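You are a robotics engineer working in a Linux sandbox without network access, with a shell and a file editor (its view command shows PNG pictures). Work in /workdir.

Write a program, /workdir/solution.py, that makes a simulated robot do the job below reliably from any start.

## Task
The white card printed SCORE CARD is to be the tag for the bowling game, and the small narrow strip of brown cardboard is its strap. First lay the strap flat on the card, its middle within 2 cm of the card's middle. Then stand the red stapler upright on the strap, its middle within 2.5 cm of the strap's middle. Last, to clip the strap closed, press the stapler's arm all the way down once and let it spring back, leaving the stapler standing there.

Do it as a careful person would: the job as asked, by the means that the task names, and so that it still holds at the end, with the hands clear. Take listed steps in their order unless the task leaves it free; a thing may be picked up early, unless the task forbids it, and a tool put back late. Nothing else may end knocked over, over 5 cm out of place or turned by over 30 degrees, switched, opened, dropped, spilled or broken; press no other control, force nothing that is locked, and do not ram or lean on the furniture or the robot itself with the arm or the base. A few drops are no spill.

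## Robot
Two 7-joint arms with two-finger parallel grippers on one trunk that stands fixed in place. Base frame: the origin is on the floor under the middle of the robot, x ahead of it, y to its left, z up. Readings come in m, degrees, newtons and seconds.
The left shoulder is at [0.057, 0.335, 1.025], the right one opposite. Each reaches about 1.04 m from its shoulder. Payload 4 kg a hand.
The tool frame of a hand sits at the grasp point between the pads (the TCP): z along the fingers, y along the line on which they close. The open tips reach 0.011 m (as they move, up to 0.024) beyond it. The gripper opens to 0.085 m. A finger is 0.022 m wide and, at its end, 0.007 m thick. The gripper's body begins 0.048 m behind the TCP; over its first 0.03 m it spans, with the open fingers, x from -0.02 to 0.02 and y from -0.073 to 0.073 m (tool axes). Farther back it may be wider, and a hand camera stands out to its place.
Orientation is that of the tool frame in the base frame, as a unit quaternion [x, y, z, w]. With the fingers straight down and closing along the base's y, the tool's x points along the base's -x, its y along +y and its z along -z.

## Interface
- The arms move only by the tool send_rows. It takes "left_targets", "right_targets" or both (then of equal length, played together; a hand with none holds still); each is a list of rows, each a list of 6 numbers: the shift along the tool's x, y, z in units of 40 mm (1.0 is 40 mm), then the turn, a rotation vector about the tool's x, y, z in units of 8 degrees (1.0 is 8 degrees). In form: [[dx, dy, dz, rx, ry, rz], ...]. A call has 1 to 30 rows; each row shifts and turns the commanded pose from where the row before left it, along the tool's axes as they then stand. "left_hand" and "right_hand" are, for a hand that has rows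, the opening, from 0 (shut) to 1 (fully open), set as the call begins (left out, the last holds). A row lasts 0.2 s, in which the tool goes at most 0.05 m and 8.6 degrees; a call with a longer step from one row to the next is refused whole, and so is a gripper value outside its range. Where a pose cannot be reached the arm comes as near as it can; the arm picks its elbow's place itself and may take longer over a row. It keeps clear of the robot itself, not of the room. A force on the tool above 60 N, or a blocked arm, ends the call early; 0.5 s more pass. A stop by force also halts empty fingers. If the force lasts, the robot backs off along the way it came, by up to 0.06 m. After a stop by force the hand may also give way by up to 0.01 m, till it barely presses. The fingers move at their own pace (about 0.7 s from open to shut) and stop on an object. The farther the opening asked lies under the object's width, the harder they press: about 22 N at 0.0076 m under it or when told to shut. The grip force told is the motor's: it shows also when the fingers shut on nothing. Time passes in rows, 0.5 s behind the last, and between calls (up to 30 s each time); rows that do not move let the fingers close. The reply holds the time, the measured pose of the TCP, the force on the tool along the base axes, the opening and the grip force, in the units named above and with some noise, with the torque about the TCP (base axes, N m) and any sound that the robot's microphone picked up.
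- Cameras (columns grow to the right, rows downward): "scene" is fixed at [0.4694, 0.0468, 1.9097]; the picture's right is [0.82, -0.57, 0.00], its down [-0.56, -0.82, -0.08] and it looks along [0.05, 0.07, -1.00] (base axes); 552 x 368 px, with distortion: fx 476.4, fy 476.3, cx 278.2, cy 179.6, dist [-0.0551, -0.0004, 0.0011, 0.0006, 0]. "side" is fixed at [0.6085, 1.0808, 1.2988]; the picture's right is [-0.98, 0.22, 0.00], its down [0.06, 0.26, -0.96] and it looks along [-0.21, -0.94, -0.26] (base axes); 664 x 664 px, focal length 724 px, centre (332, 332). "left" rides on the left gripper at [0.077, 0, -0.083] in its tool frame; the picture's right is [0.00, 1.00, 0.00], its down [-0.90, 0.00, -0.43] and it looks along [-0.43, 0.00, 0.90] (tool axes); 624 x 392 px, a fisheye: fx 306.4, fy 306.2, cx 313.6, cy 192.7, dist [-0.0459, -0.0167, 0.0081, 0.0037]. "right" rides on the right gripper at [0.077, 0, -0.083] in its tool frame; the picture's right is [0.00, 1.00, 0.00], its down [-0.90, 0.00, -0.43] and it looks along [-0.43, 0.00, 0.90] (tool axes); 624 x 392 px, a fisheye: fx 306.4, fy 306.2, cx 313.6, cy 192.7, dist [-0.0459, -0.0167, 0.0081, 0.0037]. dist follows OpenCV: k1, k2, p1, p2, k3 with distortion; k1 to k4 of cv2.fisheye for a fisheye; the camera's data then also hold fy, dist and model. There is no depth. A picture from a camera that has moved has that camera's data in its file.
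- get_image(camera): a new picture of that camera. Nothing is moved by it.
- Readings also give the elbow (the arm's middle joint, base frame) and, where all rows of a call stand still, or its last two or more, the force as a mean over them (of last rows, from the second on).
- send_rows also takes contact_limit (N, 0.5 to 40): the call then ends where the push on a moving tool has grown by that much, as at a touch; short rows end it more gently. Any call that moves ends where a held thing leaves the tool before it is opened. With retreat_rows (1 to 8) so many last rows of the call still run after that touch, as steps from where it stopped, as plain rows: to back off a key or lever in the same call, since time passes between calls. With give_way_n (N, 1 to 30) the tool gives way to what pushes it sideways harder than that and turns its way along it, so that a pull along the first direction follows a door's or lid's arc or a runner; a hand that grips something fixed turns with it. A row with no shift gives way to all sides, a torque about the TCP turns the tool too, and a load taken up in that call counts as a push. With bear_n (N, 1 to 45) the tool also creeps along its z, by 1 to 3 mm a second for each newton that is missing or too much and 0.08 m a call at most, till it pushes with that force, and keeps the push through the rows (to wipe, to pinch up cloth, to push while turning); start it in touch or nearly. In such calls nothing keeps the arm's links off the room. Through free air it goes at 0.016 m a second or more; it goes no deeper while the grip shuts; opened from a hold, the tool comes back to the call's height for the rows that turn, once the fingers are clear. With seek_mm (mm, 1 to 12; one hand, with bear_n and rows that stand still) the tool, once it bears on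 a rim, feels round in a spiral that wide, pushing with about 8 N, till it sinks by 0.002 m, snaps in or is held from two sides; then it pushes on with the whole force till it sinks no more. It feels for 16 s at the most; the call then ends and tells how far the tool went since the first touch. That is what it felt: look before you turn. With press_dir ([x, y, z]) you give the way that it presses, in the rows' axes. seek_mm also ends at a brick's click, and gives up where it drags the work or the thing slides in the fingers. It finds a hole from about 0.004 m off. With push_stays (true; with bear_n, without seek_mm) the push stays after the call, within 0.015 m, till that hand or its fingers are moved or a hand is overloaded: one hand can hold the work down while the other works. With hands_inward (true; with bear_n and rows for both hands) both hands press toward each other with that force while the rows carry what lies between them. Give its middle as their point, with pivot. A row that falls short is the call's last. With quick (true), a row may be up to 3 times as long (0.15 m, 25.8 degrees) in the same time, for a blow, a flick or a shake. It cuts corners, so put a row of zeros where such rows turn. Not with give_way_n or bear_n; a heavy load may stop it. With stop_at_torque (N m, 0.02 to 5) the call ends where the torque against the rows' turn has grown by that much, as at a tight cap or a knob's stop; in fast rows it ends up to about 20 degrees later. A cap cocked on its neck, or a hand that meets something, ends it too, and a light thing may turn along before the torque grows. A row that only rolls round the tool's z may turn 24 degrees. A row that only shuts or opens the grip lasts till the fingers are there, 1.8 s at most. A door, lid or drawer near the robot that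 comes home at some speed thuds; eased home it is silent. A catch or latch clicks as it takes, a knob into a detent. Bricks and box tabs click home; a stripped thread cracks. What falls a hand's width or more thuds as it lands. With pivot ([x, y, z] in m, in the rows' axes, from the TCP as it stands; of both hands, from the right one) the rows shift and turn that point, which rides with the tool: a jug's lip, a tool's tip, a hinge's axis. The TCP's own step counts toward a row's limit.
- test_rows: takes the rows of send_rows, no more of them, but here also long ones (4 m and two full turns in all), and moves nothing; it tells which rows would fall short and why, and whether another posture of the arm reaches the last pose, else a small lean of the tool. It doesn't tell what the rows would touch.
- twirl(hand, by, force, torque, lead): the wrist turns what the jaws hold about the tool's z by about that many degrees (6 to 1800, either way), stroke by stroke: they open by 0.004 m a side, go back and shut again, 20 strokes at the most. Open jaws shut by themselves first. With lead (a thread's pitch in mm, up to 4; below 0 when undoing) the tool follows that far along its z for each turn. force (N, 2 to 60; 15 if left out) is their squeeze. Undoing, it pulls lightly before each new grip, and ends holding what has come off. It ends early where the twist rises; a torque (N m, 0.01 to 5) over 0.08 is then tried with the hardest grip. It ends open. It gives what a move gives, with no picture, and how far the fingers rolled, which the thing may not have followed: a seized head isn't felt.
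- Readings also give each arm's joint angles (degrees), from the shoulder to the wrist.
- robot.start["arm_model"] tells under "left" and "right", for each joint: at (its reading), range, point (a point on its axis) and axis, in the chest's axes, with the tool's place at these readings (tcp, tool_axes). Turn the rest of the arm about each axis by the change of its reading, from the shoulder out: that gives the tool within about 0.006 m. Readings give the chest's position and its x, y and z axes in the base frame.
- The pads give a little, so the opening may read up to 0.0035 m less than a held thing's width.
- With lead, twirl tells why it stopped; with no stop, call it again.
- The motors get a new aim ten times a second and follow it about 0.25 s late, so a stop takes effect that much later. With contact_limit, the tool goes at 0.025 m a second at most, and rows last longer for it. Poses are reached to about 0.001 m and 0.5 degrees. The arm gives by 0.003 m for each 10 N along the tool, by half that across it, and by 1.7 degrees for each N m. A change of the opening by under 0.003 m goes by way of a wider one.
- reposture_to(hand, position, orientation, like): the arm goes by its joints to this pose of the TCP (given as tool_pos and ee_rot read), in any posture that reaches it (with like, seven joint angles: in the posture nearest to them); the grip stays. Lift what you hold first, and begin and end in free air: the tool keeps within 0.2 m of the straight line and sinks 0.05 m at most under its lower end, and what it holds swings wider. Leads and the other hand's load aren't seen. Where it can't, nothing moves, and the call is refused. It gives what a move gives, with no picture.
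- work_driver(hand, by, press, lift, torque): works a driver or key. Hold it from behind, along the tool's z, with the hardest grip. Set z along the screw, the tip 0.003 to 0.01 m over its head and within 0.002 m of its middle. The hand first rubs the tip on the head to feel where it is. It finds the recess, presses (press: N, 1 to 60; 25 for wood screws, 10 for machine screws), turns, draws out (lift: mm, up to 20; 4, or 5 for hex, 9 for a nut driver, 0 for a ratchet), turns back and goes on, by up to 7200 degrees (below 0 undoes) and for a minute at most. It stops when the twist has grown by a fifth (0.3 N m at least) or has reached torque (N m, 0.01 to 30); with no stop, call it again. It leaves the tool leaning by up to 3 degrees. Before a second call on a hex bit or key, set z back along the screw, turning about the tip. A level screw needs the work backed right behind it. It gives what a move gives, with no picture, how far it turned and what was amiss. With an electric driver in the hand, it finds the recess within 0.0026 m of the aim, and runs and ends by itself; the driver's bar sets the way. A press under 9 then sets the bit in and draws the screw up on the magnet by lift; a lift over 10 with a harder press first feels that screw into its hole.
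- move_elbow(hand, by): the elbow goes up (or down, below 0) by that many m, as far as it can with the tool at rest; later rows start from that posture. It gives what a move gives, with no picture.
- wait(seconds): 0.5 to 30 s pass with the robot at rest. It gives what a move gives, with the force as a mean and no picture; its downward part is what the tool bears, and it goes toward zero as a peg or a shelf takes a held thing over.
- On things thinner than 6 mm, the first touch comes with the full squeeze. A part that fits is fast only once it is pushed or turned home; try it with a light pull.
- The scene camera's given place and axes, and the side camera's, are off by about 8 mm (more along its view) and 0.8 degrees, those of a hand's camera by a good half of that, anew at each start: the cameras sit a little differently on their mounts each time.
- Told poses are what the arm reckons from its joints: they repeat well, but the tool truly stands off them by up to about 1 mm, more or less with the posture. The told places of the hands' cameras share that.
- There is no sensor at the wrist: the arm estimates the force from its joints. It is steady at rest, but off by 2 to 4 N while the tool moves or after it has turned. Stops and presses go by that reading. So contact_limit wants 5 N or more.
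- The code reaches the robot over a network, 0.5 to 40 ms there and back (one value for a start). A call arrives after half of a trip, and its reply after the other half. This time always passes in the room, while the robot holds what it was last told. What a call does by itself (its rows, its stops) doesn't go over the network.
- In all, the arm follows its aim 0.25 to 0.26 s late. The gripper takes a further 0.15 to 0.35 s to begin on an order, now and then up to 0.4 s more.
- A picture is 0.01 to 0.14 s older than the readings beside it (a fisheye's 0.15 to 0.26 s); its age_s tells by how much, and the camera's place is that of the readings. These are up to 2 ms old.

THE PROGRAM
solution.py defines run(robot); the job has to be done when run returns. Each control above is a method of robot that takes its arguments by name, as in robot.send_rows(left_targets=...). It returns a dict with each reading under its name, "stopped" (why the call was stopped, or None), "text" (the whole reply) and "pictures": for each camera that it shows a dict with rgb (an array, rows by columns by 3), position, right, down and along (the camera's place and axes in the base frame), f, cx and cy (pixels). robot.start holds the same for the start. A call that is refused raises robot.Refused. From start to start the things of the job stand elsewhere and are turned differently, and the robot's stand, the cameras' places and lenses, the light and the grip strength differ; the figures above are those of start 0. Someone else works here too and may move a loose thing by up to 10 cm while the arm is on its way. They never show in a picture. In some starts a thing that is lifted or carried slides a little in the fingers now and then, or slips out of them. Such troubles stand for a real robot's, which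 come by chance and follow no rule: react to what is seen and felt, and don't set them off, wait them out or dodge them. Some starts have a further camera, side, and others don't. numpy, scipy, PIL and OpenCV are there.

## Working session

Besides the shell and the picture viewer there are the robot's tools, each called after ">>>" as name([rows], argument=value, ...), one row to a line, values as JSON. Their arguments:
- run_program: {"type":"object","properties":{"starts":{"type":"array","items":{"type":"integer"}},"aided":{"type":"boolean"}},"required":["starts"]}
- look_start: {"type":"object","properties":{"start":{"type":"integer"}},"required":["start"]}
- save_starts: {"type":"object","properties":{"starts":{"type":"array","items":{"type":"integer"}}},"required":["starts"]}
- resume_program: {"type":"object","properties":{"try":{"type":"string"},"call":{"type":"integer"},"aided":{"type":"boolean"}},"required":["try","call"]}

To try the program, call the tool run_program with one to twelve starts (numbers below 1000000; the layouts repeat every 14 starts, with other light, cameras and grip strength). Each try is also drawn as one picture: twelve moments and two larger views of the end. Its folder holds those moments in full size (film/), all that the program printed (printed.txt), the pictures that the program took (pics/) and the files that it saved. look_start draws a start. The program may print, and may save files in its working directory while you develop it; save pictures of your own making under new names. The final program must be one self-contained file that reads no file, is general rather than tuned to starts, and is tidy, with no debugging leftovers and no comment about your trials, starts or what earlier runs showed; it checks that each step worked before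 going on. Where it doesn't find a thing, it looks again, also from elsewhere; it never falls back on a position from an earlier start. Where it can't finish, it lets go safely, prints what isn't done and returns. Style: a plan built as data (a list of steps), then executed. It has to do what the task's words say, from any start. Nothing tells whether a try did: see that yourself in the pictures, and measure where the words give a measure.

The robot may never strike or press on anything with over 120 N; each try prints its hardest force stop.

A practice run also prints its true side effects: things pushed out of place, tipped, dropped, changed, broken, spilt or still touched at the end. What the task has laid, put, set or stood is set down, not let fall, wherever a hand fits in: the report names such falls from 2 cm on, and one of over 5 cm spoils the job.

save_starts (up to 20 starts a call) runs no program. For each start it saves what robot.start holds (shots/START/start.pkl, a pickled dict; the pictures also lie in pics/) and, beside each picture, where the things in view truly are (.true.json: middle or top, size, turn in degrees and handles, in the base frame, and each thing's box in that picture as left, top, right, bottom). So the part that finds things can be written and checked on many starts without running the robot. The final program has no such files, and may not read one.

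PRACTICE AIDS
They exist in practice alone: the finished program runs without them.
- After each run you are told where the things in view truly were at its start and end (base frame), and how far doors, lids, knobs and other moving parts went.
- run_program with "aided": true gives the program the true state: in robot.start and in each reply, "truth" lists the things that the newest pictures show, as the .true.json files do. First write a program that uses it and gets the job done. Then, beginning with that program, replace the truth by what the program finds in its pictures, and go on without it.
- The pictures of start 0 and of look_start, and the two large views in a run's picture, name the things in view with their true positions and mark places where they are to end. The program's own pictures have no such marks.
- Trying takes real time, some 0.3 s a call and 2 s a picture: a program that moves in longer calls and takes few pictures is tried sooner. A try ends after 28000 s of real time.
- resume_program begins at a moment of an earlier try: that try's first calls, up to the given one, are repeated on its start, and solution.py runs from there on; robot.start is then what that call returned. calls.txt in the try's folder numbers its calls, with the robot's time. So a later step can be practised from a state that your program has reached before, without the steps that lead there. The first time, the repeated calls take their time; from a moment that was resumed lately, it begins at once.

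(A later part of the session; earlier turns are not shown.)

>>> run_program(starts=[1000,1001,1002,1003,1004,1005,1006,1007,1008,1009,1010,1011], aided=false)

```text
start 1000: the program ran to its end; ended at 174 s after 123 calls; force stops 0; side effects: none; picture: runs/016_start1000/film.png
truly, at the start (base frame, m): cardboard strip middle [0.745, 0.181, 0.882], turned 180.0 degrees; cardboard score card middle [0.778, -0.047, 0.882], turned -54.0 degrees; stapler middle [0.656, -0.381, 0.896], turned 180.0 degrees; stapler arm middle [0.654, -0.381, 0.921], turned to -0.0 degrees (shut 0.0, open 9.0); cardboard template middle [0.623, 0.2, 0.882], turned -90.0 degrees; lid middle [0.77, -0.25, 0.953], turned -90.0 degrees; left workbench drawer middle [0.71, 0.222, 0.741], slid to 0.0 (shut 0.0, open 0.385); small enamel tin middle [0.77, -0.25, 0.915], turned -90.0 degrees
truly, at the end (base frame, m): cardboard strip middle [0.777, -0.048, 0.885], turned 173.0 degrees; cardboard score card middle [0.778, -0.048, 0.881], turned -54.0 degrees; stapler middle [0.769, -0.046, 0.902], turned 174.0 degrees; stapler arm middle [0.768, -0.046, 0.927], turned to -0.0 degrees (shut 0.0, open 9.0); vice jaw middle [0.485, 0.52, 0.95], slid to -0.0 (shut 0.0, open 0.08); vice screw bar middle [0.41, 0.52, 0.926], turned to -0.0 degrees (shut 0.0, open 200.0); cardboard sign middle [0.6, -0.55, 0.882], turned -90.0 degrees; cardboard snippet middle [0.667, 0.47, 0.882], turned -40.0 degrees; cardboard snippet middle [0.689, 0.439, 0.882], turned -110.0 degrees; cardboard template middle [0.623, 0.2, 0.882], turned -90.0 degrees; cardboard snippet middle [0.71, 0.469, 0.882], turned 180.0 degrees; art brush middle [0.6, -0.7, 0.886], turned -90.0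 degrees
truly, parts that move: stapler arm turns from 0 (shut) to 9 (open) degrees: -0 at the start, -0 to 9 on the way, -0 at the end; left workbench drawer slides from 0 (shut) to 385 (open) mm: 0 at the start, 0 to 0 on the way, 0 at the end; vice jaw slides from 0 (shut) to 80 (open) mm: -0 at the start, -0 to -0 on the way, -0 at the end; vice screw bar turns from 0 (shut) to 200 (open) degrees: -0 at the start, -0 to -0 on the way, -0 at the end; right workbench drawer slides from 0 (shut) to 385 (open) mm: 0 at the start, 0 to 0 on the way, 0 at the end; timer dial turns from 0 (shut) to 355 (open) degrees: 0 at the start, 0 to 0 on the way, 0 at the end; desk fan speed dial turns from 0 (shut) to 120 (open) degrees: 0 at the start, 0 to 0 on the way, 0 at the end; desk fan vanes turns from 0 (shut) to 180 (open) degrees: 0 at the start, 0 to 0 on the way, 0 at the end
The job is done.

start 1001: the program ran to its end; ended at 294 s after 208 calls; force stops 0; side effects: none; picture: runs/016_start1001/film.png
truly, at the start (base frame, m): cardboard strip middle [0.709, 0.151, 0.882], turned -180.0 degrees; cardboard score card middle [0.614, -0.218, 0.882], turned -107.0 degrees; stapler middle [0.655, 0.087, 0.896], turned 180.0 degrees; stapler arm middle [0.654, 0.087, 0.921], turned to -0.0 degrees (shut 0.0, open 9.0); cardboard template middle [0.672, 0.25, 0.882], turned -90.0 degrees; vice screw bar middle [0.46, 0.57, 0.926], turned to -0.0 degrees (shut 0.0, open 200.0); vice jaw middle [0.535, 0.57, 0.95], slid to -0.0 (shut 0.0, open 0.08); lid middle [0.82, -0.2, 0.953], turned -90.0 degrees
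truly, at the end (base frame, m): cardboard strip middle [0.615, -0.218, 0.885], turned 157.0 degrees; cardboard score card middle [0.615, -0.218, 0.881], turned -107.0 degrees; stapler middle [0.607, -0.215, 0.902], turned 157.0 degrees; stapler arm middle [0.606, -0.214, 0.927], turned to -0.0 degrees (shut 0.0, open 9.0); cardboard sign middle [0.65, -0.5, 0.882], turned -90.0 degrees; cardboard template middle [0.672, 0.25, 0.882], turned -90.0 degrees; art brush middle [0.65, -0.65, 0.886], turned -90.0 degrees
truly, parts that move: stapler arm turns from 0 (shut) to 9 (open) degrees: -0 at the start, -0 to 9 on the way, -0 at the end; vice screw bar turns from 0 (shut) to 200 (open) degrees: -0 at the start, -0 to -0 on the way, -0 at the end; vice jaw slides from 0 (shut) to 80 (open) mm: -0 at the start, -0 to -0 on the way, -0 at the end; right workbench drawer slides from 0 (shut) to 385 (open) mm: 0 at the start, 0 to 0 on the way, 0 at the end; left workbench drawer slides from 0 (shut) to 385 (open) mm: 0 at the start, 0 to 0 on the way, 0 at the end; timer dial turns from 0 (shut) to 355 (open) degrees: 0 at the start, 0 to 0 on the way, 0 at the end; desk fan speed dial turns from 0 (shut) to 120 (open) degrees: 0 at the start, 0 to 0 on the way, 0 at the end
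While trying to lay the strap on the card: the strap is no longer where it was
While trying to lay the strap on the card: the fingers are not shut squarely on the strap
The job is done.

start 1002: the program ran to its end; ended at 162 s after 110 calls; force stops 0; side effects: none; picture: runs/016_start1002/film.png
truly, at the start (base frame, m): cardboard strip middle [0.548, 0.067, 0.882], turned 180.0 degrees; cardboard score card middle [0.744, 0.023, 0.882], turned -116.0 degrees; stapler middle [0.592, 0.003, 0.896], turned 180.0 degrees; stapler arm middle [0.591, 0.003, 0.921], turned to -0.0 degrees (shut 0.0, open 9.0); cardboard template middle [0.623, 0.25, 0.882], turned -90.0 degrees; lid middle [0.77, -0.2, 0.953], turned -90.0 degrees; small enamel tin middle [0.77, -0.2, 0.915], turned -90.0 degrees; vice jaw middle [0.485, 0.57, 0.95], slid to -0.0 (shut 0.0, open 0.08); vice screw bar middle [0.41, 0.57, 0.926], turned to -0.0 degrees (shut 0.0, open 200.0); cardboard sign middle [0.6, -0.5, 0.882], turned -90.0 degrees
truly, at the end (base frame, m): cardboard strip middle [0.743, 0.026, 0.885], turned 112.0 degrees; cardboard score card middle [0.744, 0.023, 0.881], turned -116.0 degrees; stapler middle [0.743, 0.031, 0.902], turned 112.0 degrees; stapler arm middle [0.742, 0.033, 0.927], turned to -0.0 degrees (shut 0.0, open 9.0); vice jaw middle [0.485, 0.57, 0.95], slid to -0.0 (shut 0.0, open 0.08); vice screw bar middle [0.41, 0.57, 0.926], turned to -0.0 degrees (shut 0.0, open 200.0); cardboard sign middle [0.6, -0.5, 0.882], turned -90.0 degrees; cardboard template middle [0.623, 0.25, 0.882], turned -90.0 degrees; cardboard snippet middle [0.667, 0.52, 0.882], turned -40.0 degrees; cardboard snippet middle [0.689, 0.489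, 0.882], turned -110.0 degrees; art brush middle [0.6, -0.65, 0.886], turned -90.0 degrees; cardboard snippet middle [0.71, 0.519, 0.882], turned 180.0 degrees
truly, parts that move: stapler arm turns from 0 (shut) to 9 (open) degrees: -0 at the start, -0 to 9 on the way, -0 at the end; vice jaw slides from 0 (shut) to 80 (open) mm: -0 at the start, -0 to -0 on the way, -0 at the end; vice screw bar turns from 0 (shut) to 200 (open) degrees: -0 at the start, -0 to -0 on the way, -0 at the end; left workbench drawer slides from 0 (shut) to 385 (open) mm: 0 at the start, 0 to 0 on the way, 0 at the end; right workbench drawer slides from 0 (shut) to 385 (open) mm: 0 at the start, 0 to 0 on the way, 0 at the end; timer dial turns from 0 (shut) to 355 (open) degrees: 0 at the start, 0 to 0 on the way, 0 at the end
The job is done.

start 1003: the program ran to its end; ended at 230 s after 162 calls; force stops 0; side effects: none; picture: runs/016_start1003/film.png
truly, at the start (base frame, m): cardboard strip middle [0.713, 0.017, 0.882], turned -180.0 degrees; cardboard score card middle [0.632, -0.091, 0.882], turned 177.0 degrees; stapler middle [0.784, -0.079, 0.896], turned 180.0 degrees; stapler arm middle [0.783, -0.079, 0.921], turned to -0.0 degrees (shut 0.0, open 9.0); lid middle [0.77, -0.25, 0.953], turned -90.0 degrees; cardboard template middle [0.622, 0.2, 0.882], turned -90.0 degrees; small enamel tin middle [0.77, -0.25, 0.915], turned -90.0 degrees
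truly, at the end (base frame, m): cardboard strip middle [0.633, -0.091, 0.885], turned 154.0 degrees; cardboard score card middle [0.632, -0.091, 0.881], turned 177.0 degrees; stapler middle [0.629, -0.086, 0.902], turned 153.0 degrees; stapler arm middle [0.628, -0.086, 0.927], turned to -0.0 degrees (shut 0.0, open 9.0); vice jaw middle [0.485, 0.52, 0.95], slid to -0.0 (shut 0.0, open 0.08); vice screw bar middle [0.41, 0.52, 0.926], turned to -0.0 degrees (shut 0.0, open 200.0); cardboard sign middle [0.6, -0.55, 0.882], turned -90.0 degrees; cardboard snippet middle [0.667, 0.471, 0.882], turned -40.0 degrees; cardboard snippet middle [0.689, 0.44, 0.882], turned -110.0 degrees; cardboard template middle [0.622, 0.2, 0.882], turned -90.0 degrees; cardboard snippet middle [0.71, 0.469, 0.882], turned -180.0 degrees; art brush middle [0.6, -0.7, 0.886], turned -90.0 degrees
truly, parts that move: stapler arm turns from 0 (shut) to 9 (open) degrees: -0 at the start, -0 to 9 on the way, -0 at the end; vice jaw slides from 0 (shut) to 80 (open) mm: -0 at the start, -0 to -0 on the way, -0 at the end; vice screw bar turns from 0 (shut) to 200 (open) degrees: -0 at the start, -0 to -0 on the way, -0 at the end; left workbench drawer slides from 0 (shut) to 385 (open) mm: 0 at the start, 0 to 0 on the way, 0 at the end; right workbench drawer slides from 0 (shut) to 385 (open) mm: 0 at the start, 0 to 0 on the way, 0 at the end; timer dial turns from 0 (shut) to 355 (open) degrees: 0 at the start, 0 to 0 on the way, 0 at the end
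While trying to lay the strap on the card: the fingers are not shut squarely on the strap
While trying to lay the strap on the card: the fingers are not shut squarely on the strap
The job is done.

start 1004: the program ran to its end; ended at 168 s after 116 calls; force stops 0; side effects: none; picture: runs/016_start1004/film.png
truly, at the start (base frame, m): cardboard strip middle [0.721, 0.286, 0.882], turned 180.0 degrees; cardboard score card middle [0.595, 0.041, 0.882], turned -160.0 degrees; stapler middle [0.632, -0.259, 0.896], turned 180.0 degrees; stapler arm middle [0.63, -0.259, 0.921], turned to -0.0 degrees (shut 0.0, open 9.0); vice screw bar middle [0.41, 0.62, 0.926], turned to -0.0 degrees (shut 0.0, open 200.0); vice jaw middle [0.485, 0.62, 0.95], slid to -0.0 (shut 0.0, open 0.08); cardboard snippet middle [0.667, 0.57, 0.882], turned -40.0 degrees; cardboard sign middle [0.6, -0.45, 0.882], turned -90.0 degrees; lid middle [0.77, -0.15, 0.953], turned -90.0 degrees; cardboard template middle [0.623, 0.3, 0.882], turned -90.0 degrees; cardboard snippet middle [0.689, 0.539, 0.882], turned -110.0 degrees; small enamel tin middle [0.77, -0.15, 0.915], turned -90.0 degrees; cardboard snippet middle [0.71, 0.569, 0.882], turned 180.0 degrees
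truly, at the end (base frame, m): cardboard strip middle [0.595, 0.039, 0.885], turned 176.0 degrees; cardboard score card middle [0.595, 0.041, 0.881], turned -160.0 degrees; stapler middle [0.587, 0.041, 0.902], turned 175.0 degrees; stapler arm middle [0.586, 0.041, 0.927], turned to -0.0 degrees (shut 0.0, open 9.0); vice jaw middle [0.485, 0.62, 0.95], slid to -0.0 (shut 0.0, open 0.08); vice screw bar middle [0.41, 0.62, 0.926], turned to -0.0 degrees (shut 0.0, open 200.0); cardboard sign middle [0.6, -0.45, 0.882], turned -90.0 degrees; cardboard template middle [0.623, 0.3, 0.882], turned -90.0 degrees; art brush middle [0.6, -0.6, 0.886], turned -90.0 degrees; cardboard snippet middle [0.667, 0.57, 0.882], turned -40.0 degrees; cardboard snippet middle [0.689, 0.539, 0.882], turned -110.0 degrees; cardboard snippet middle [0.71, 0.569, 0.882], turned 180.0 degrees
truly, parts that move: stapler arm turns from 0 (shut) to 9 (open) degrees: -0 at the start, -0 to 9 on the way, -0 at the end; vice screw bar turns from 0 (shut) to 200 (open) degrees: -0 at the start, -0 to -0 on the way, -0 at the end; vice jaw slides from 0 (shut) to 80 (open) mm: -0 at the start, -0 to -0 on the way, -0 at the end; left workbench drawer slides from 0 (shut) to 385 (open) mm: 0 at the start, 0 to 0 on the way, 0 at the end; timer dial turns from 0 (shut) to 355 (open) degrees: 0 at the start, 0 to 0 on the way, 0 at the end; desk fan speed dial turns from 0 (shut) to 120 (open) degrees: 0 at the start, 0 to 0 on the way, 0 at the end; desk fan vanes turns from 0 (shut) to 180 (open) degrees: 0 at the start, 0 to 0 on the way, 0 at the end
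The job is done.

start 1005: the program ran to its end; ended at 195 s after 143 calls; force stops 0; side effects: none; picture: runs/016_start1005/film.png
truly, at the start (base frame, m): cardboard strip middle [0.586, 0.061, 0.882], turned 180.0 degrees; cardboard score card middle [0.611, -0.191, 0.882], turned -77.0 degrees; stapler middle [0.545, 0.129, 0.896], turned 180.0 degrees; stapler arm middle [0.544, 0.129, 0.921], turned to -0.0 degrees (shut 0.0, open 9.0); lid middle [0.77, -0.15, 0.953], turned -90.0 degrees; small enamel tin middle [0.77, -0.15, 0.915], turned -90.0 degrees; cardboard sign middle [0.6, -0.45, 0.882], turned -90.0 degrees
truly, at the end (base frame, m): cardboard strip middle [0.612, -0.193, 0.885], turned 139.0 degrees; cardboard score card middle [0.611, -0.191, 0.881], turned -77.0 degrees; stapler middle [0.61, -0.189, 0.902], turned 140.0 degrees; stapler arm middle [0.608, -0.188, 0.927], turned to -0.0 degrees (shut 0.0, open 9.0); vice jaw middle [0.485, 0.62, 0.95], slid to -0.0 (shut 0.0, open 0.08); vice screw bar middle [0.41, 0.62, 0.926], turned to -0.0 degrees (shut 0.0, open 200.0); cardboard sign middle [0.6, -0.45, 0.882], turned -90.0 degrees; cardboard template middle [0.623, 0.3, 0.882], turned -90.0 degrees; art brush middle [0.6, -0.6, 0.886], turned -90.0 degrees; cardboard snippet middle [0.71, 0.569, 0.882], turned 180.0 degrees
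truly, parts that move: stapler arm turns from 0 (shut) to 9 (open) degrees: -0 at the start, -0 to 9 on the way, -0 at the end; vice jaw slides from 0 (shut) to 80 (open) mm: -0 at the start, -0 to -0 on the way, -0 at the end; vice screw bar turns from 0 (shut) to 200 (open) degrees: -0 at the start, -0 to -0 on the way, -0 at the end; right workbench drawer slides from 0 (shut) to 385 (open) mm: 0 at the start, 0 to 0 on the way, 0 at the end; timer dial turns from 0 (shut) to 355 (open) degrees: 0 at the start, 0 to 0 on the way, 0 at the end; left workbench drawer slides from 0 (shut) to 385 (open) mm: 0 at the start, 0 to 0 on the way, 0 at the end; desk fan speed dial turns from 0 (shut) to 120 (open) degrees: 0 at the start, 0 to 0 on the way, 0 at the end; desk fan vanes turns from 0 (shut) to 180 (open) degrees: 0 at the start, 0 to 0 on the way, 0 at the end
While trying to lay the strap on the card: the stapler is no longer where it was
The job is done.

start 1006: the program ran to its end; ended at 201 s after 150 calls; force stops 0; side effects: none; picture: runs/016_start1006/film.png
truly, at the start (base frame, m): cardboard strip middle [0.618, 0.193, 0.882], turned 180.0 degrees; cardboard score card middle [0.594, -0.155, 0.882], turned 90.0 degrees; stapler middle [0.866, 0.04, 0.896], turned 180.0 degrees; stapler arm middle [0.865, 0.04, 0.921], turned to -0.0 degrees (shut 0.0, open 9.0); cardboard template middle [0.623, 0.3, 0.882], turned -90.0 degrees; vice jaw middle [0.485, 0.62, 0.95], slid to -0.0 (shut 0.0, open 0.08); vice screw bar middle [0.41, 0.62, 0.926], turned to -0.0 degrees (shut 0.0, open 200.0)
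truly, at the end (base frame, m): cardboard strip middle [0.593, -0.156, 0.885], turned 138.0 degrees; cardboard score card middle [0.594, -0.156, 0.881], turned 90.0 degrees; stapler middle [0.588, -0.151, 0.902], turned 138.0 degrees; stapler arm middle [0.587, -0.15, 0.927], turned to -0.0 degrees (shut 0.0, open 9.0); vice jaw middle [0.485, 0.62, 0.95], slid to -0.0 (shut 0.0, open 0.08); vice screw bar middle [0.41, 0.62, 0.926], turned to -0.0 degrees (shut 0.0, open 200.0); cardboard sign middle [0.6, -0.45, 0.882], turned -90.0 degrees; cardboard template middle [0.623, 0.3, 0.882], turned -90.0 degrees; art brush middle [0.6, -0.6, 0.886], turned -90.0 degrees; cardboard snippet middle [0.689, 0.539, 0.882], turned -110.0 degrees; cardboard snippet middle [0.71, 0.569, 0.882], turned 180.0 degrees
truly, parts that move: stapler arm turns from 0 (shut) to 9 (open) degrees: -0 at the start, -0 to 9 on the way, -0 at the end; vice jaw slides from 0 (shut) to 80 (open) mm: -0 at the start, -0 to -0 on the way, -0 at the end; vice screw bar turns from 0 (shut) to 200 (open) degrees: -0 at the start, -0 to -0 on the way, -0 at the end; right workbench drawer slides from 0 (shut) to 385 (open) mm: 0 at the start, 0 to 0 on the way, 0 at the end; left workbench drawer slides from 0 (shut) to 385 (open) mm: 0 at the start, 0 to 0 on the way, 0 at the end; timer dial turns from 0 (shut) to 355 (open) degrees: 0 at the start, 0 to 0 on the way, 0 at the end; bottom left small parts cabinet drawer slides from 0 (shut) to 125 (open) mm: 0 at the start, 0 to 0 on the way, 0 at the end; desk fan speed dial turns from 0 (shut) to 120 (open) degrees: 0 at the start, 0 to 0 on the way, 0 at the end
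While trying to stand the stapler on the strap: the stapler slid in the fingers
The job is done.

start 1007: the program ran to its end; ended at 186 s after 133 calls; force stops 0; side effects: none; picture: runs/016_start1007/film.png
truly, at the start (base frame, m): cardboard strip middle [0.598, 0.171, 0.882], turned 180.0 degrees; cardboard score card middle [0.723, 0.177, 0.882], turned 145.0 degrees; stapler middle [0.759, -0.01, 0.896], turned 180.0 degrees; stapler arm middle [0.758, -0.01, 0.921], turned to -0.0 degrees (shut 0.0, open 9.0); lid middle [0.72, -0.15, 0.953], turned -90.0 degrees; cardboard template middle [0.573, 0.3, 0.882], turned -90.0 degrees; small enamel tin middle [0.72, -0.15, 0.915], turned -90.0 degrees
truly, at the end (base frame, m): cardboard strip middle [0.725, 0.177, 0.885], turned 133.0 degrees; cardboard score card middle [0.723, 0.177, 0.881], turned 145.0 degrees; stapler middle [0.719, 0.183, 0.902], turned 133.0 degrees; stapler arm middle [0.718, 0.184, 0.927], turned to -0.0 degrees (shut 0.0, open 9.0); vice jaw middle [0.435, 0.62, 0.95], slid to -0.0 (shut 0.0, open 0.08); vice screw bar middle [0.36, 0.62, 0.926], turned to -0.0 degrees (shut 0.0, open 200.0); cardboard sign middle [0.55, -0.45, 0.882], turned -90.0 degrees; cardboard template middle [0.573, 0.3, 0.882], turned -90.0 degrees; art brush middle [0.55, -0.6, 0.886], turned -90.0 degrees; cardboard snippet middle [0.617, 0.571, 0.882], turned -40.0 degrees; cardboard snippet middle [0.639, 0.539, 0.882], turned -110.0 degrees; cardboard snippet middle [0.66, 0.569, 0.882], turned 180.0 degrees
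truly, parts that move: stapler arm turns from 0 (shut) to 9 (open) degrees: -0 at the start, -0 to 9 on the way, -0 at the end; vice jaw slides from 0 (shut) to 80 (open) mm: -0 at the start, -0 to -0 on the way, -0 at the end; vice screw bar turns from 0 (shut) to 200 (open) degrees: -0 at the start, -0 to -0 on the way, -0 at the end; timer dial turns from 0 (shut) to 355 (open) degrees: 0 at the start, 0 to 0 on the way, 0 at the end; bottom left small parts cabinet drawer slides from 0 (shut) to 125 (open) mm: 0 at the start, 0 to 0 on the way, 0 at the end
While trying to lay the strap on the card: the strap is no longer where it was
The job is done.

start 1008: the program ran to its end; ended at 156 s after 109 calls; force stops 0; side effects: none; picture: runs/016_start1008/film.png
truly, at the start (base frame, m): cardboard strip middle [0.709, 0.205, 0.882], turned 180.0 degrees; cardboard score card middle [0.658, -0.01, 0.882], turned 102.0 degrees; stapler middle [0.532, 0.036, 0.896], turned 180.0 degrees; stapler arm middle [0.531, 0.036, 0.921], turned to -0.0 degrees (shut 0.0, open 9.0); cardboard template middle [0.573, 0.2, 0.882], turned -90.0 degrees; lid middle [0.72, -0.25, 0.953], turned -90.0 degrees; vice jaw middle [0.435, 0.52, 0.95], slid to -0.0 (shut 0.0, open 0.08); vice screw bar middle [0.36, 0.52, 0.926], turned to -0.0 degrees (shut 0.0, open 200.0); small enamel tin middle [0.72, -0.25, 0.915], turned -90.0 degrees; cardboard snippet middle [0.639, 0.439, 0.882], turned -110.0 degrees; cardboard snippet middle [0.617, 0.471, 0.882], turned -40.0 degrees
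truly, at the end (base frame, m): cardboard strip middle [0.659, -0.01, 0.885], turned 138.0 degrees; cardboard score card middle [0.658, -0.01, 0.881], turned 102.0 degrees; stapler middle [0.654, -0.006, 0.902], turned 139.0 degrees; stapler arm middle [0.653, -0.005, 0.927], turned to -0.0 degrees (shut 0.0, open 9.0); vice jaw middle [0.435, 0.52, 0.95], slid to -0.0 (shut 0.0, open 0.08); vice screw bar middle [0.36, 0.52, 0.926], turned to -0.0 degrees (shut 0.0, open 200.0); cardboard sign middle [0.55, -0.55, 0.882], turned -90.0 degrees; cardboard snippet middle [0.617, 0.471, 0.882], turned -40.0 degrees; cardboard snippet middle [0.639, 0.439, 0.882], turned -110.0 degrees; cardboard template middle [0.573, 0.2, 0.882], turned -90.0 degrees; cardboard snippet middle [0.66, 0.469, 0.882], turned 180.0 degrees; art brush middle [0.55, -0.7, 0.886], turned -90.0 degrees; lid middle [0.72, -0.25, 0.953], turned -90.0 degrees; small enamel tin middle [0.72, -0.25, 0.915], turned -90.0 degrees
truly, parts that move: stapler arm turns from 0 (shut) to 9 (open) degrees: -0 at the start, -0 to 9 on the way, -0 at the end; vice jaw slides from 0 (shut) to 80 (open) mm: -0 at the start, -0 to -0 on the way, -0 at the end; vice screw bar turns from 0 (shut) to 200 (open) degrees: -0 at the start, -0 to -0 on the way, -0 at the end; timer dial turns from 0 (shut) to 355 (open) degrees: 0 at the start, 0 to 0 on the way, 0 at the end
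The job is done.

start 1009: the program ran to its end; ended at 157 s after 111 calls; force stops 0; side effects: none; picture: runs/016_start1009/film.png
truly, at the start (base frame, m): cardboard strip middle [0.49, 0.08, 0.882], turned 180.0 degrees; cardboard score card middle [0.706, 0.153, 0.882], turned 148.0 degrees; stapler middle [0.766, -0.057, 0.896], turned 180.0 degrees; stapler arm middle [0.765, -0.057, 0.921], turned to -0.0 degrees (shut 0.0, open 9.0); cardboard template middle [0.573, 0.3, 0.882], turned -90.0 degrees; lid middle [0.72, -0.15, 0.953], turned -90.0 degrees
truly, at the end (base frame, m): cardboard strip middle [0.708, 0.153, 0.885], turned -176.0 degrees; cardboard score card middle [0.707, 0.153, 0.881], turned 148.0 degrees; stapler middle [0.7, 0.154, 0.902], turned -175.0 degrees; stapler arm middle [0.699, 0.153, 0.927], turned to -0.0 degrees (shut 0.0, open 9.0); vice jaw middle [0.435, 0.62, 0.95], slid to -0.0 (shut 0.0, open 0.08); cardboard sign middle [0.55, -0.45, 0.882], turned -90.0 degrees; cardboard template middle [0.573, 0.3, 0.882], turned -90.0 degrees; art brush middle [0.55, -0.6, 0.886], turned -90.0 degrees; cardboard snippet middle [0.617, 0.571, 0.882], turned -40.0 degrees; cardboard snippet middle [0.639, 0.539, 0.882], turned -110.0 degrees; cardboard snippet middle [0.66, 0.569, 0.882], turned 180.0 degrees
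truly, parts that move: stapler arm turns from 0 (shut) to 9 (open) degrees: -0 at the start, -0 to 9 on the way, -0 at the end; vice jaw slides from 0 (shut) to 80 (open) mm: -0 at the start, -0 to -0 on the way, -0 at the end; vice screw bar turns from 0 (shut) to 200 (open) degrees: -0 at the start, -0 to -0 on the way, -0 at the end; left workbench drawer slides from 0 (shut) to 385 (open) mm: 0 at the start, 0 to 0 on the way, 0 at the end; timer dial turns from 0 (shut) to 355 (open) degrees: 0 at the start, 0 to 0 on the way, 0 at the end; bottom left small parts cabinet drawer slides from 0 (shut) to 125 (open) mm: 0 at the start, 0 to 0 on the way, 0 at the end; right workbench drawer slides from 0 (shut) to 385 (open) mm: 0 at the start, 0 to 0 on the way, 0 at the end
The job is done.

start 1010: the program ran to its end; ended at 158 s after 114 calls; force stops 0; side effects: none; picture: runs/016_start1010/film.png
truly, at the start (base frame, m): cardboard strip middle [0.516, 0.021, 0.882], turned 180.0 degrees; cardboard score card middle [0.778, 0.035, 0.882], turned 162.0 degrees; stapler middle [0.661, 0.111, 0.896], turned 180.0 degrees; stapler arm middle [0.66, 0.111, 0.921], turned to -0.0 degrees (shut 0.0, open 9.0); cardboard template middle [0.623, 0.25, 0.882], turned -90.0 degrees; lid middle [0.77, -0.2, 0.953], turned -90.0 degrees; vice jaw middle [0.485, 0.57, 0.95], slid to -0.0 (shut 0.0, open 0.08); vice screw bar middle [0.41, 0.57, 0.926], turned to -0.0 degrees (shut 0.0, open 200.0); small enamel tin middle [0.77, -0.2, 0.915], turned -90.0 degrees
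truly, at the end (base frame, m): cardboard strip middle [0.779, 0.037, 0.885], turned 174.0 degrees; cardboard score card middle [0.778, 0.035, 0.881], turned 162.0 degrees; stapler middle [0.773, 0.038, 0.902], turned 174.0 degrees; stapler arm middle [0.772, 0.038, 0.927], turned to -0.0 degrees (shut 0.0, open 9.0); vice jaw middle [0.485, 0.57, 0.95], slid to -0.0 (shut 0.0, open 0.08); vice screw bar middle [0.41, 0.57, 0.926], turned to -0.0 degrees (shut 0.0, open 200.0); cardboard sign middle [0.6, -0.5, 0.882], turned -90.0 degrees; cardboard template middle [0.623, 0.25, 0.882], turned -90.0 degrees; cardboard snippet middle [0.667, 0.52, 0.882], turned -40.0 degrees; cardboard snippet middle [0.689, 0.489, 0.882], turned -110.0 degrees; art brush middle [0.6, -0.65, 0.886], turned -90.0 degrees; cardboard snippet middle [0.71, 0.519, 0.882], turned 180.0 degrees
truly, parts that move: stapler arm turns from 0 (shut) to 9 (open) degrees: -0 at the start, -0 to 9 on the way, -0 at the end; vice jaw slides from 0 (shut) to 80 (open) mm: -0 at the start, -0 to -0 on the way, -0 at the end; vice screw bar turns from 0 (shut) to 200 (open) degrees: -0 at the start, -0 to -0 on the way, -0 at the end; timer dial turns from 0 (shut) to 355 (open) degrees: 0 at the start, 0 to 0 on the way, 0 at the end
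The job is done.

start 1011: the program ran to its end; ended at 166 s after 116 calls; force stops 0; side effects: none; picture: runs/016_start1011/film.png
truly, at the start (base frame, m): cardboard strip middle [0.473, -0.037, 0.882], turned 180.0 degrees; cardboard score card middle [0.656, -0.031, 0.882], turned -78.0 degrees; stapler middle [0.499, -0.259, 0.896], turned 180.0 degrees; stapler arm middle [0.497, -0.259, 0.921], turned to -0.0 degrees (shut 0.0, open 9.0); cardboard sign middle [0.55, -0.45, 0.882], turned -90.0 degrees; lid middle [0.72, -0.15, 0.953], turned -90.0 degrees; cardboard template middle [0.573, 0.3, 0.882], turned -90.0 degrees; small enamel tin middle [0.72, -0.15, 0.915], turned -90.0 degrees
truly, at the end (base frame, m): cardboard strip middle [0.657, -0.03, 0.885], turned -174.0 degrees; cardboard score card middle [0.656, -0.031, 0.881], turned -78.0 degrees; stapler middle [0.651, -0.03, 0.902], turned -173.0 degrees; stapler arm middle [0.65, -0.03, 0.927], turned to -0.0 degrees (shut 0.0, open 9.0); cardboard sign middle [0.55, -0.45, 0.882], turned -90.0 degrees; cardboard template middle [0.573, 0.3, 0.882], turned -90.0 degrees; art brush middle [0.55, -0.6, 0.886], turned -90.0 degrees; cardboard snippet middle [0.66, 0.569, 0.882], turned 180.0 degrees
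truly, parts that move: stapler arm turns from 0 (shut) to 9 (open) degrees: -0 at the start, -0 to 9 on the way, -0 at the end; vice jaw slides from 0 (shut) to 80 (open) mm: -0 at the start, -0 to -0 on the way, -0 at the end; vice screw bar turns from 0 (shut) to 200 (open) degrees: -0 at the start, -0 to -0 on the way, -0 at the end; timer dial turns from 0 (shut) to 355 (open) degrees: 0 at the start, 0 to 0 on the way, 0 at the end; desk fan speed dial turns from 0 (shut) to 120 (open) degrees: 0 at the start, 0 to 0 on the way, 0 at the end
The job is done.
```

View /workdir/runs/016_start1003/film.png

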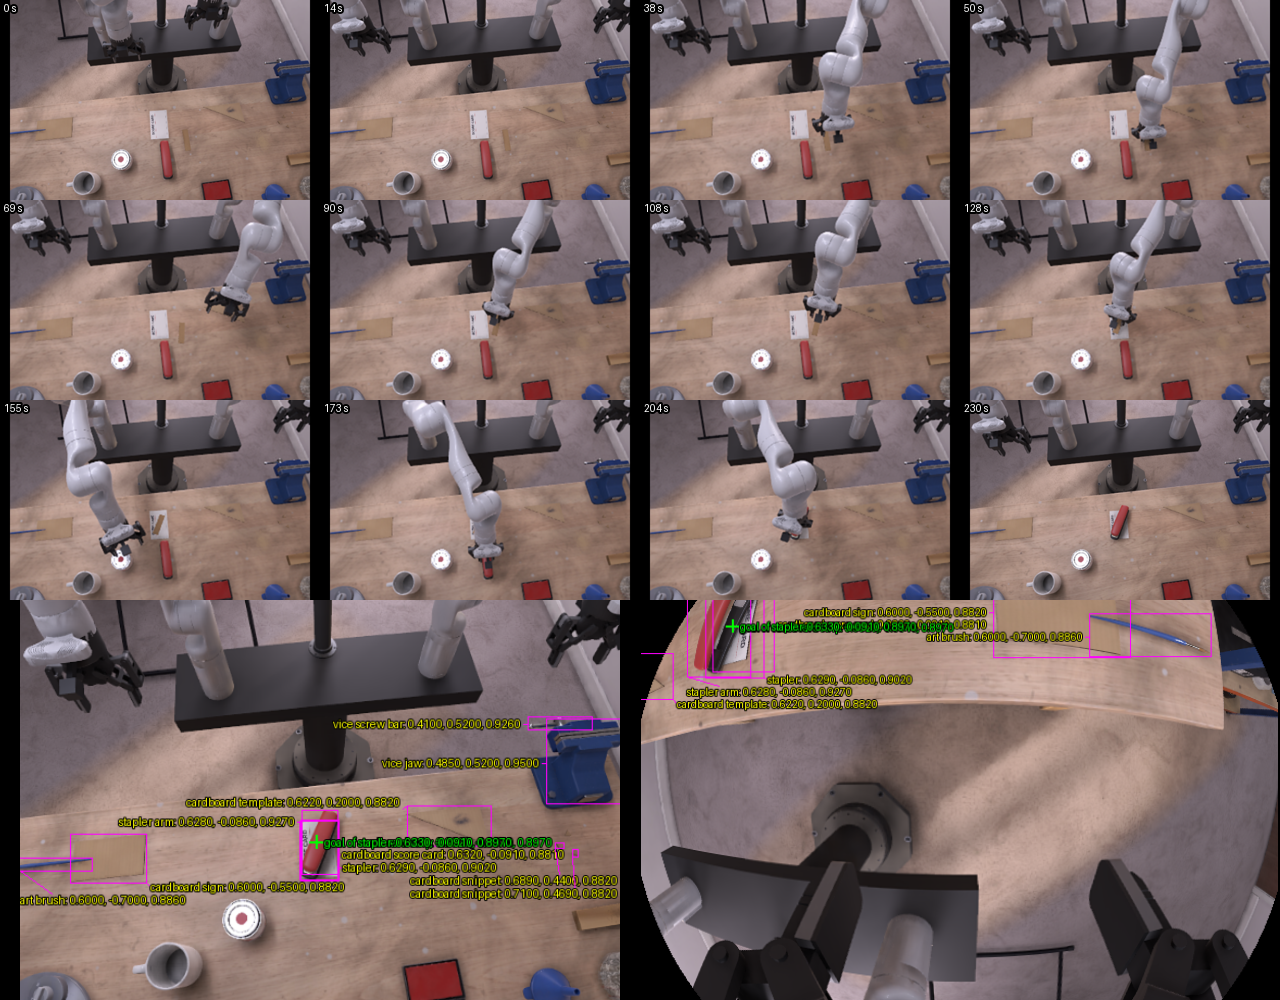

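```bash
cd /workdir && ls runs/016_start1003 && head -c 1500 runs/016_start1003/calls.txt && wc -l runs/016_start1003/calls.txt
```

```text
calls.txt
film
film.png
pics
printed.txt
solution.py
1 6.9 s reposture_to
2 13.8 s reposture_to
3 13.8 s get_image
4 23.3 s send_rows
5 23.3 s get_image
6 25.4 s send_rows
7 25.4 s get_image
8 27.6 s send_rows
9 27.6 s get_image
10 29.0 s send_rows
11 29.0 s get_image
12 30.9 s send_rows
13 30.9 s get_image
14 33.1 s send_rows
15 33.1 s get_image
16 37.9 s send_rows
17 40.4 s send_rows
18 40.4 s get_image
19 42.2 s send_rows
20 42.2 s get_image
21 44.4 s send_rows
22 44.4 s get_image
23 45.2 s send_rows
24 49.1 s send_rows
25 50.4 s send_rows
26 50.5 s get_image
27 51.8 s send_rows
28 52.8 s send_rows
29 53.8 s send_rows
30 55.0 s send_rows
31 56.7 s send_rows
32 59.4 s send_rows
33 59.5 s get_image
34 61.4 s send_rows
35 61.4 s get_image
36 63.6 s send_rows
37 63.6 s get_image
38 65.0 s send_rows
39 65.0 s get_image
40 66.9 s send_rows
41 66.9 s get_image
42 69.0 s send_rows
43 69.1 s get_image
44 73.5 s send_rows
45 76.0 s send_rows
46 76.0 s get_image
47 77.8 s send_rows
48 77.8 s get_image
49 80.0 s send_rows
50 80.0 s get_image
51 80.8 s send_rows
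52 84.4 s send_rows
53 85.5 s send_rows
54 85.5 s get_image
55 87.1 s send_rows
56 88.1 s send_rows
57 89.0 s send_rows
58 90.2 s send_rows
59 91.9 s send_rows
60 94.2 s send_rows
61 94.3 s get_image
62 96.2 s send_rows
63 96.3 s get_image
64 98.4 s send_rows
65 98.4 s get_image
66 99.8 s send_rows
67 99.8 s get_image
68 101.7 s send_rows
69 101.7 s get_image
70 103.9 s send_rows
71 103.9 s get_image
72 108.2 s send_rows
73 110.7 s send_rows
74 110.7 s get_image
75 112.5 s send_r162 runs/016_start1003/calls.txt
```

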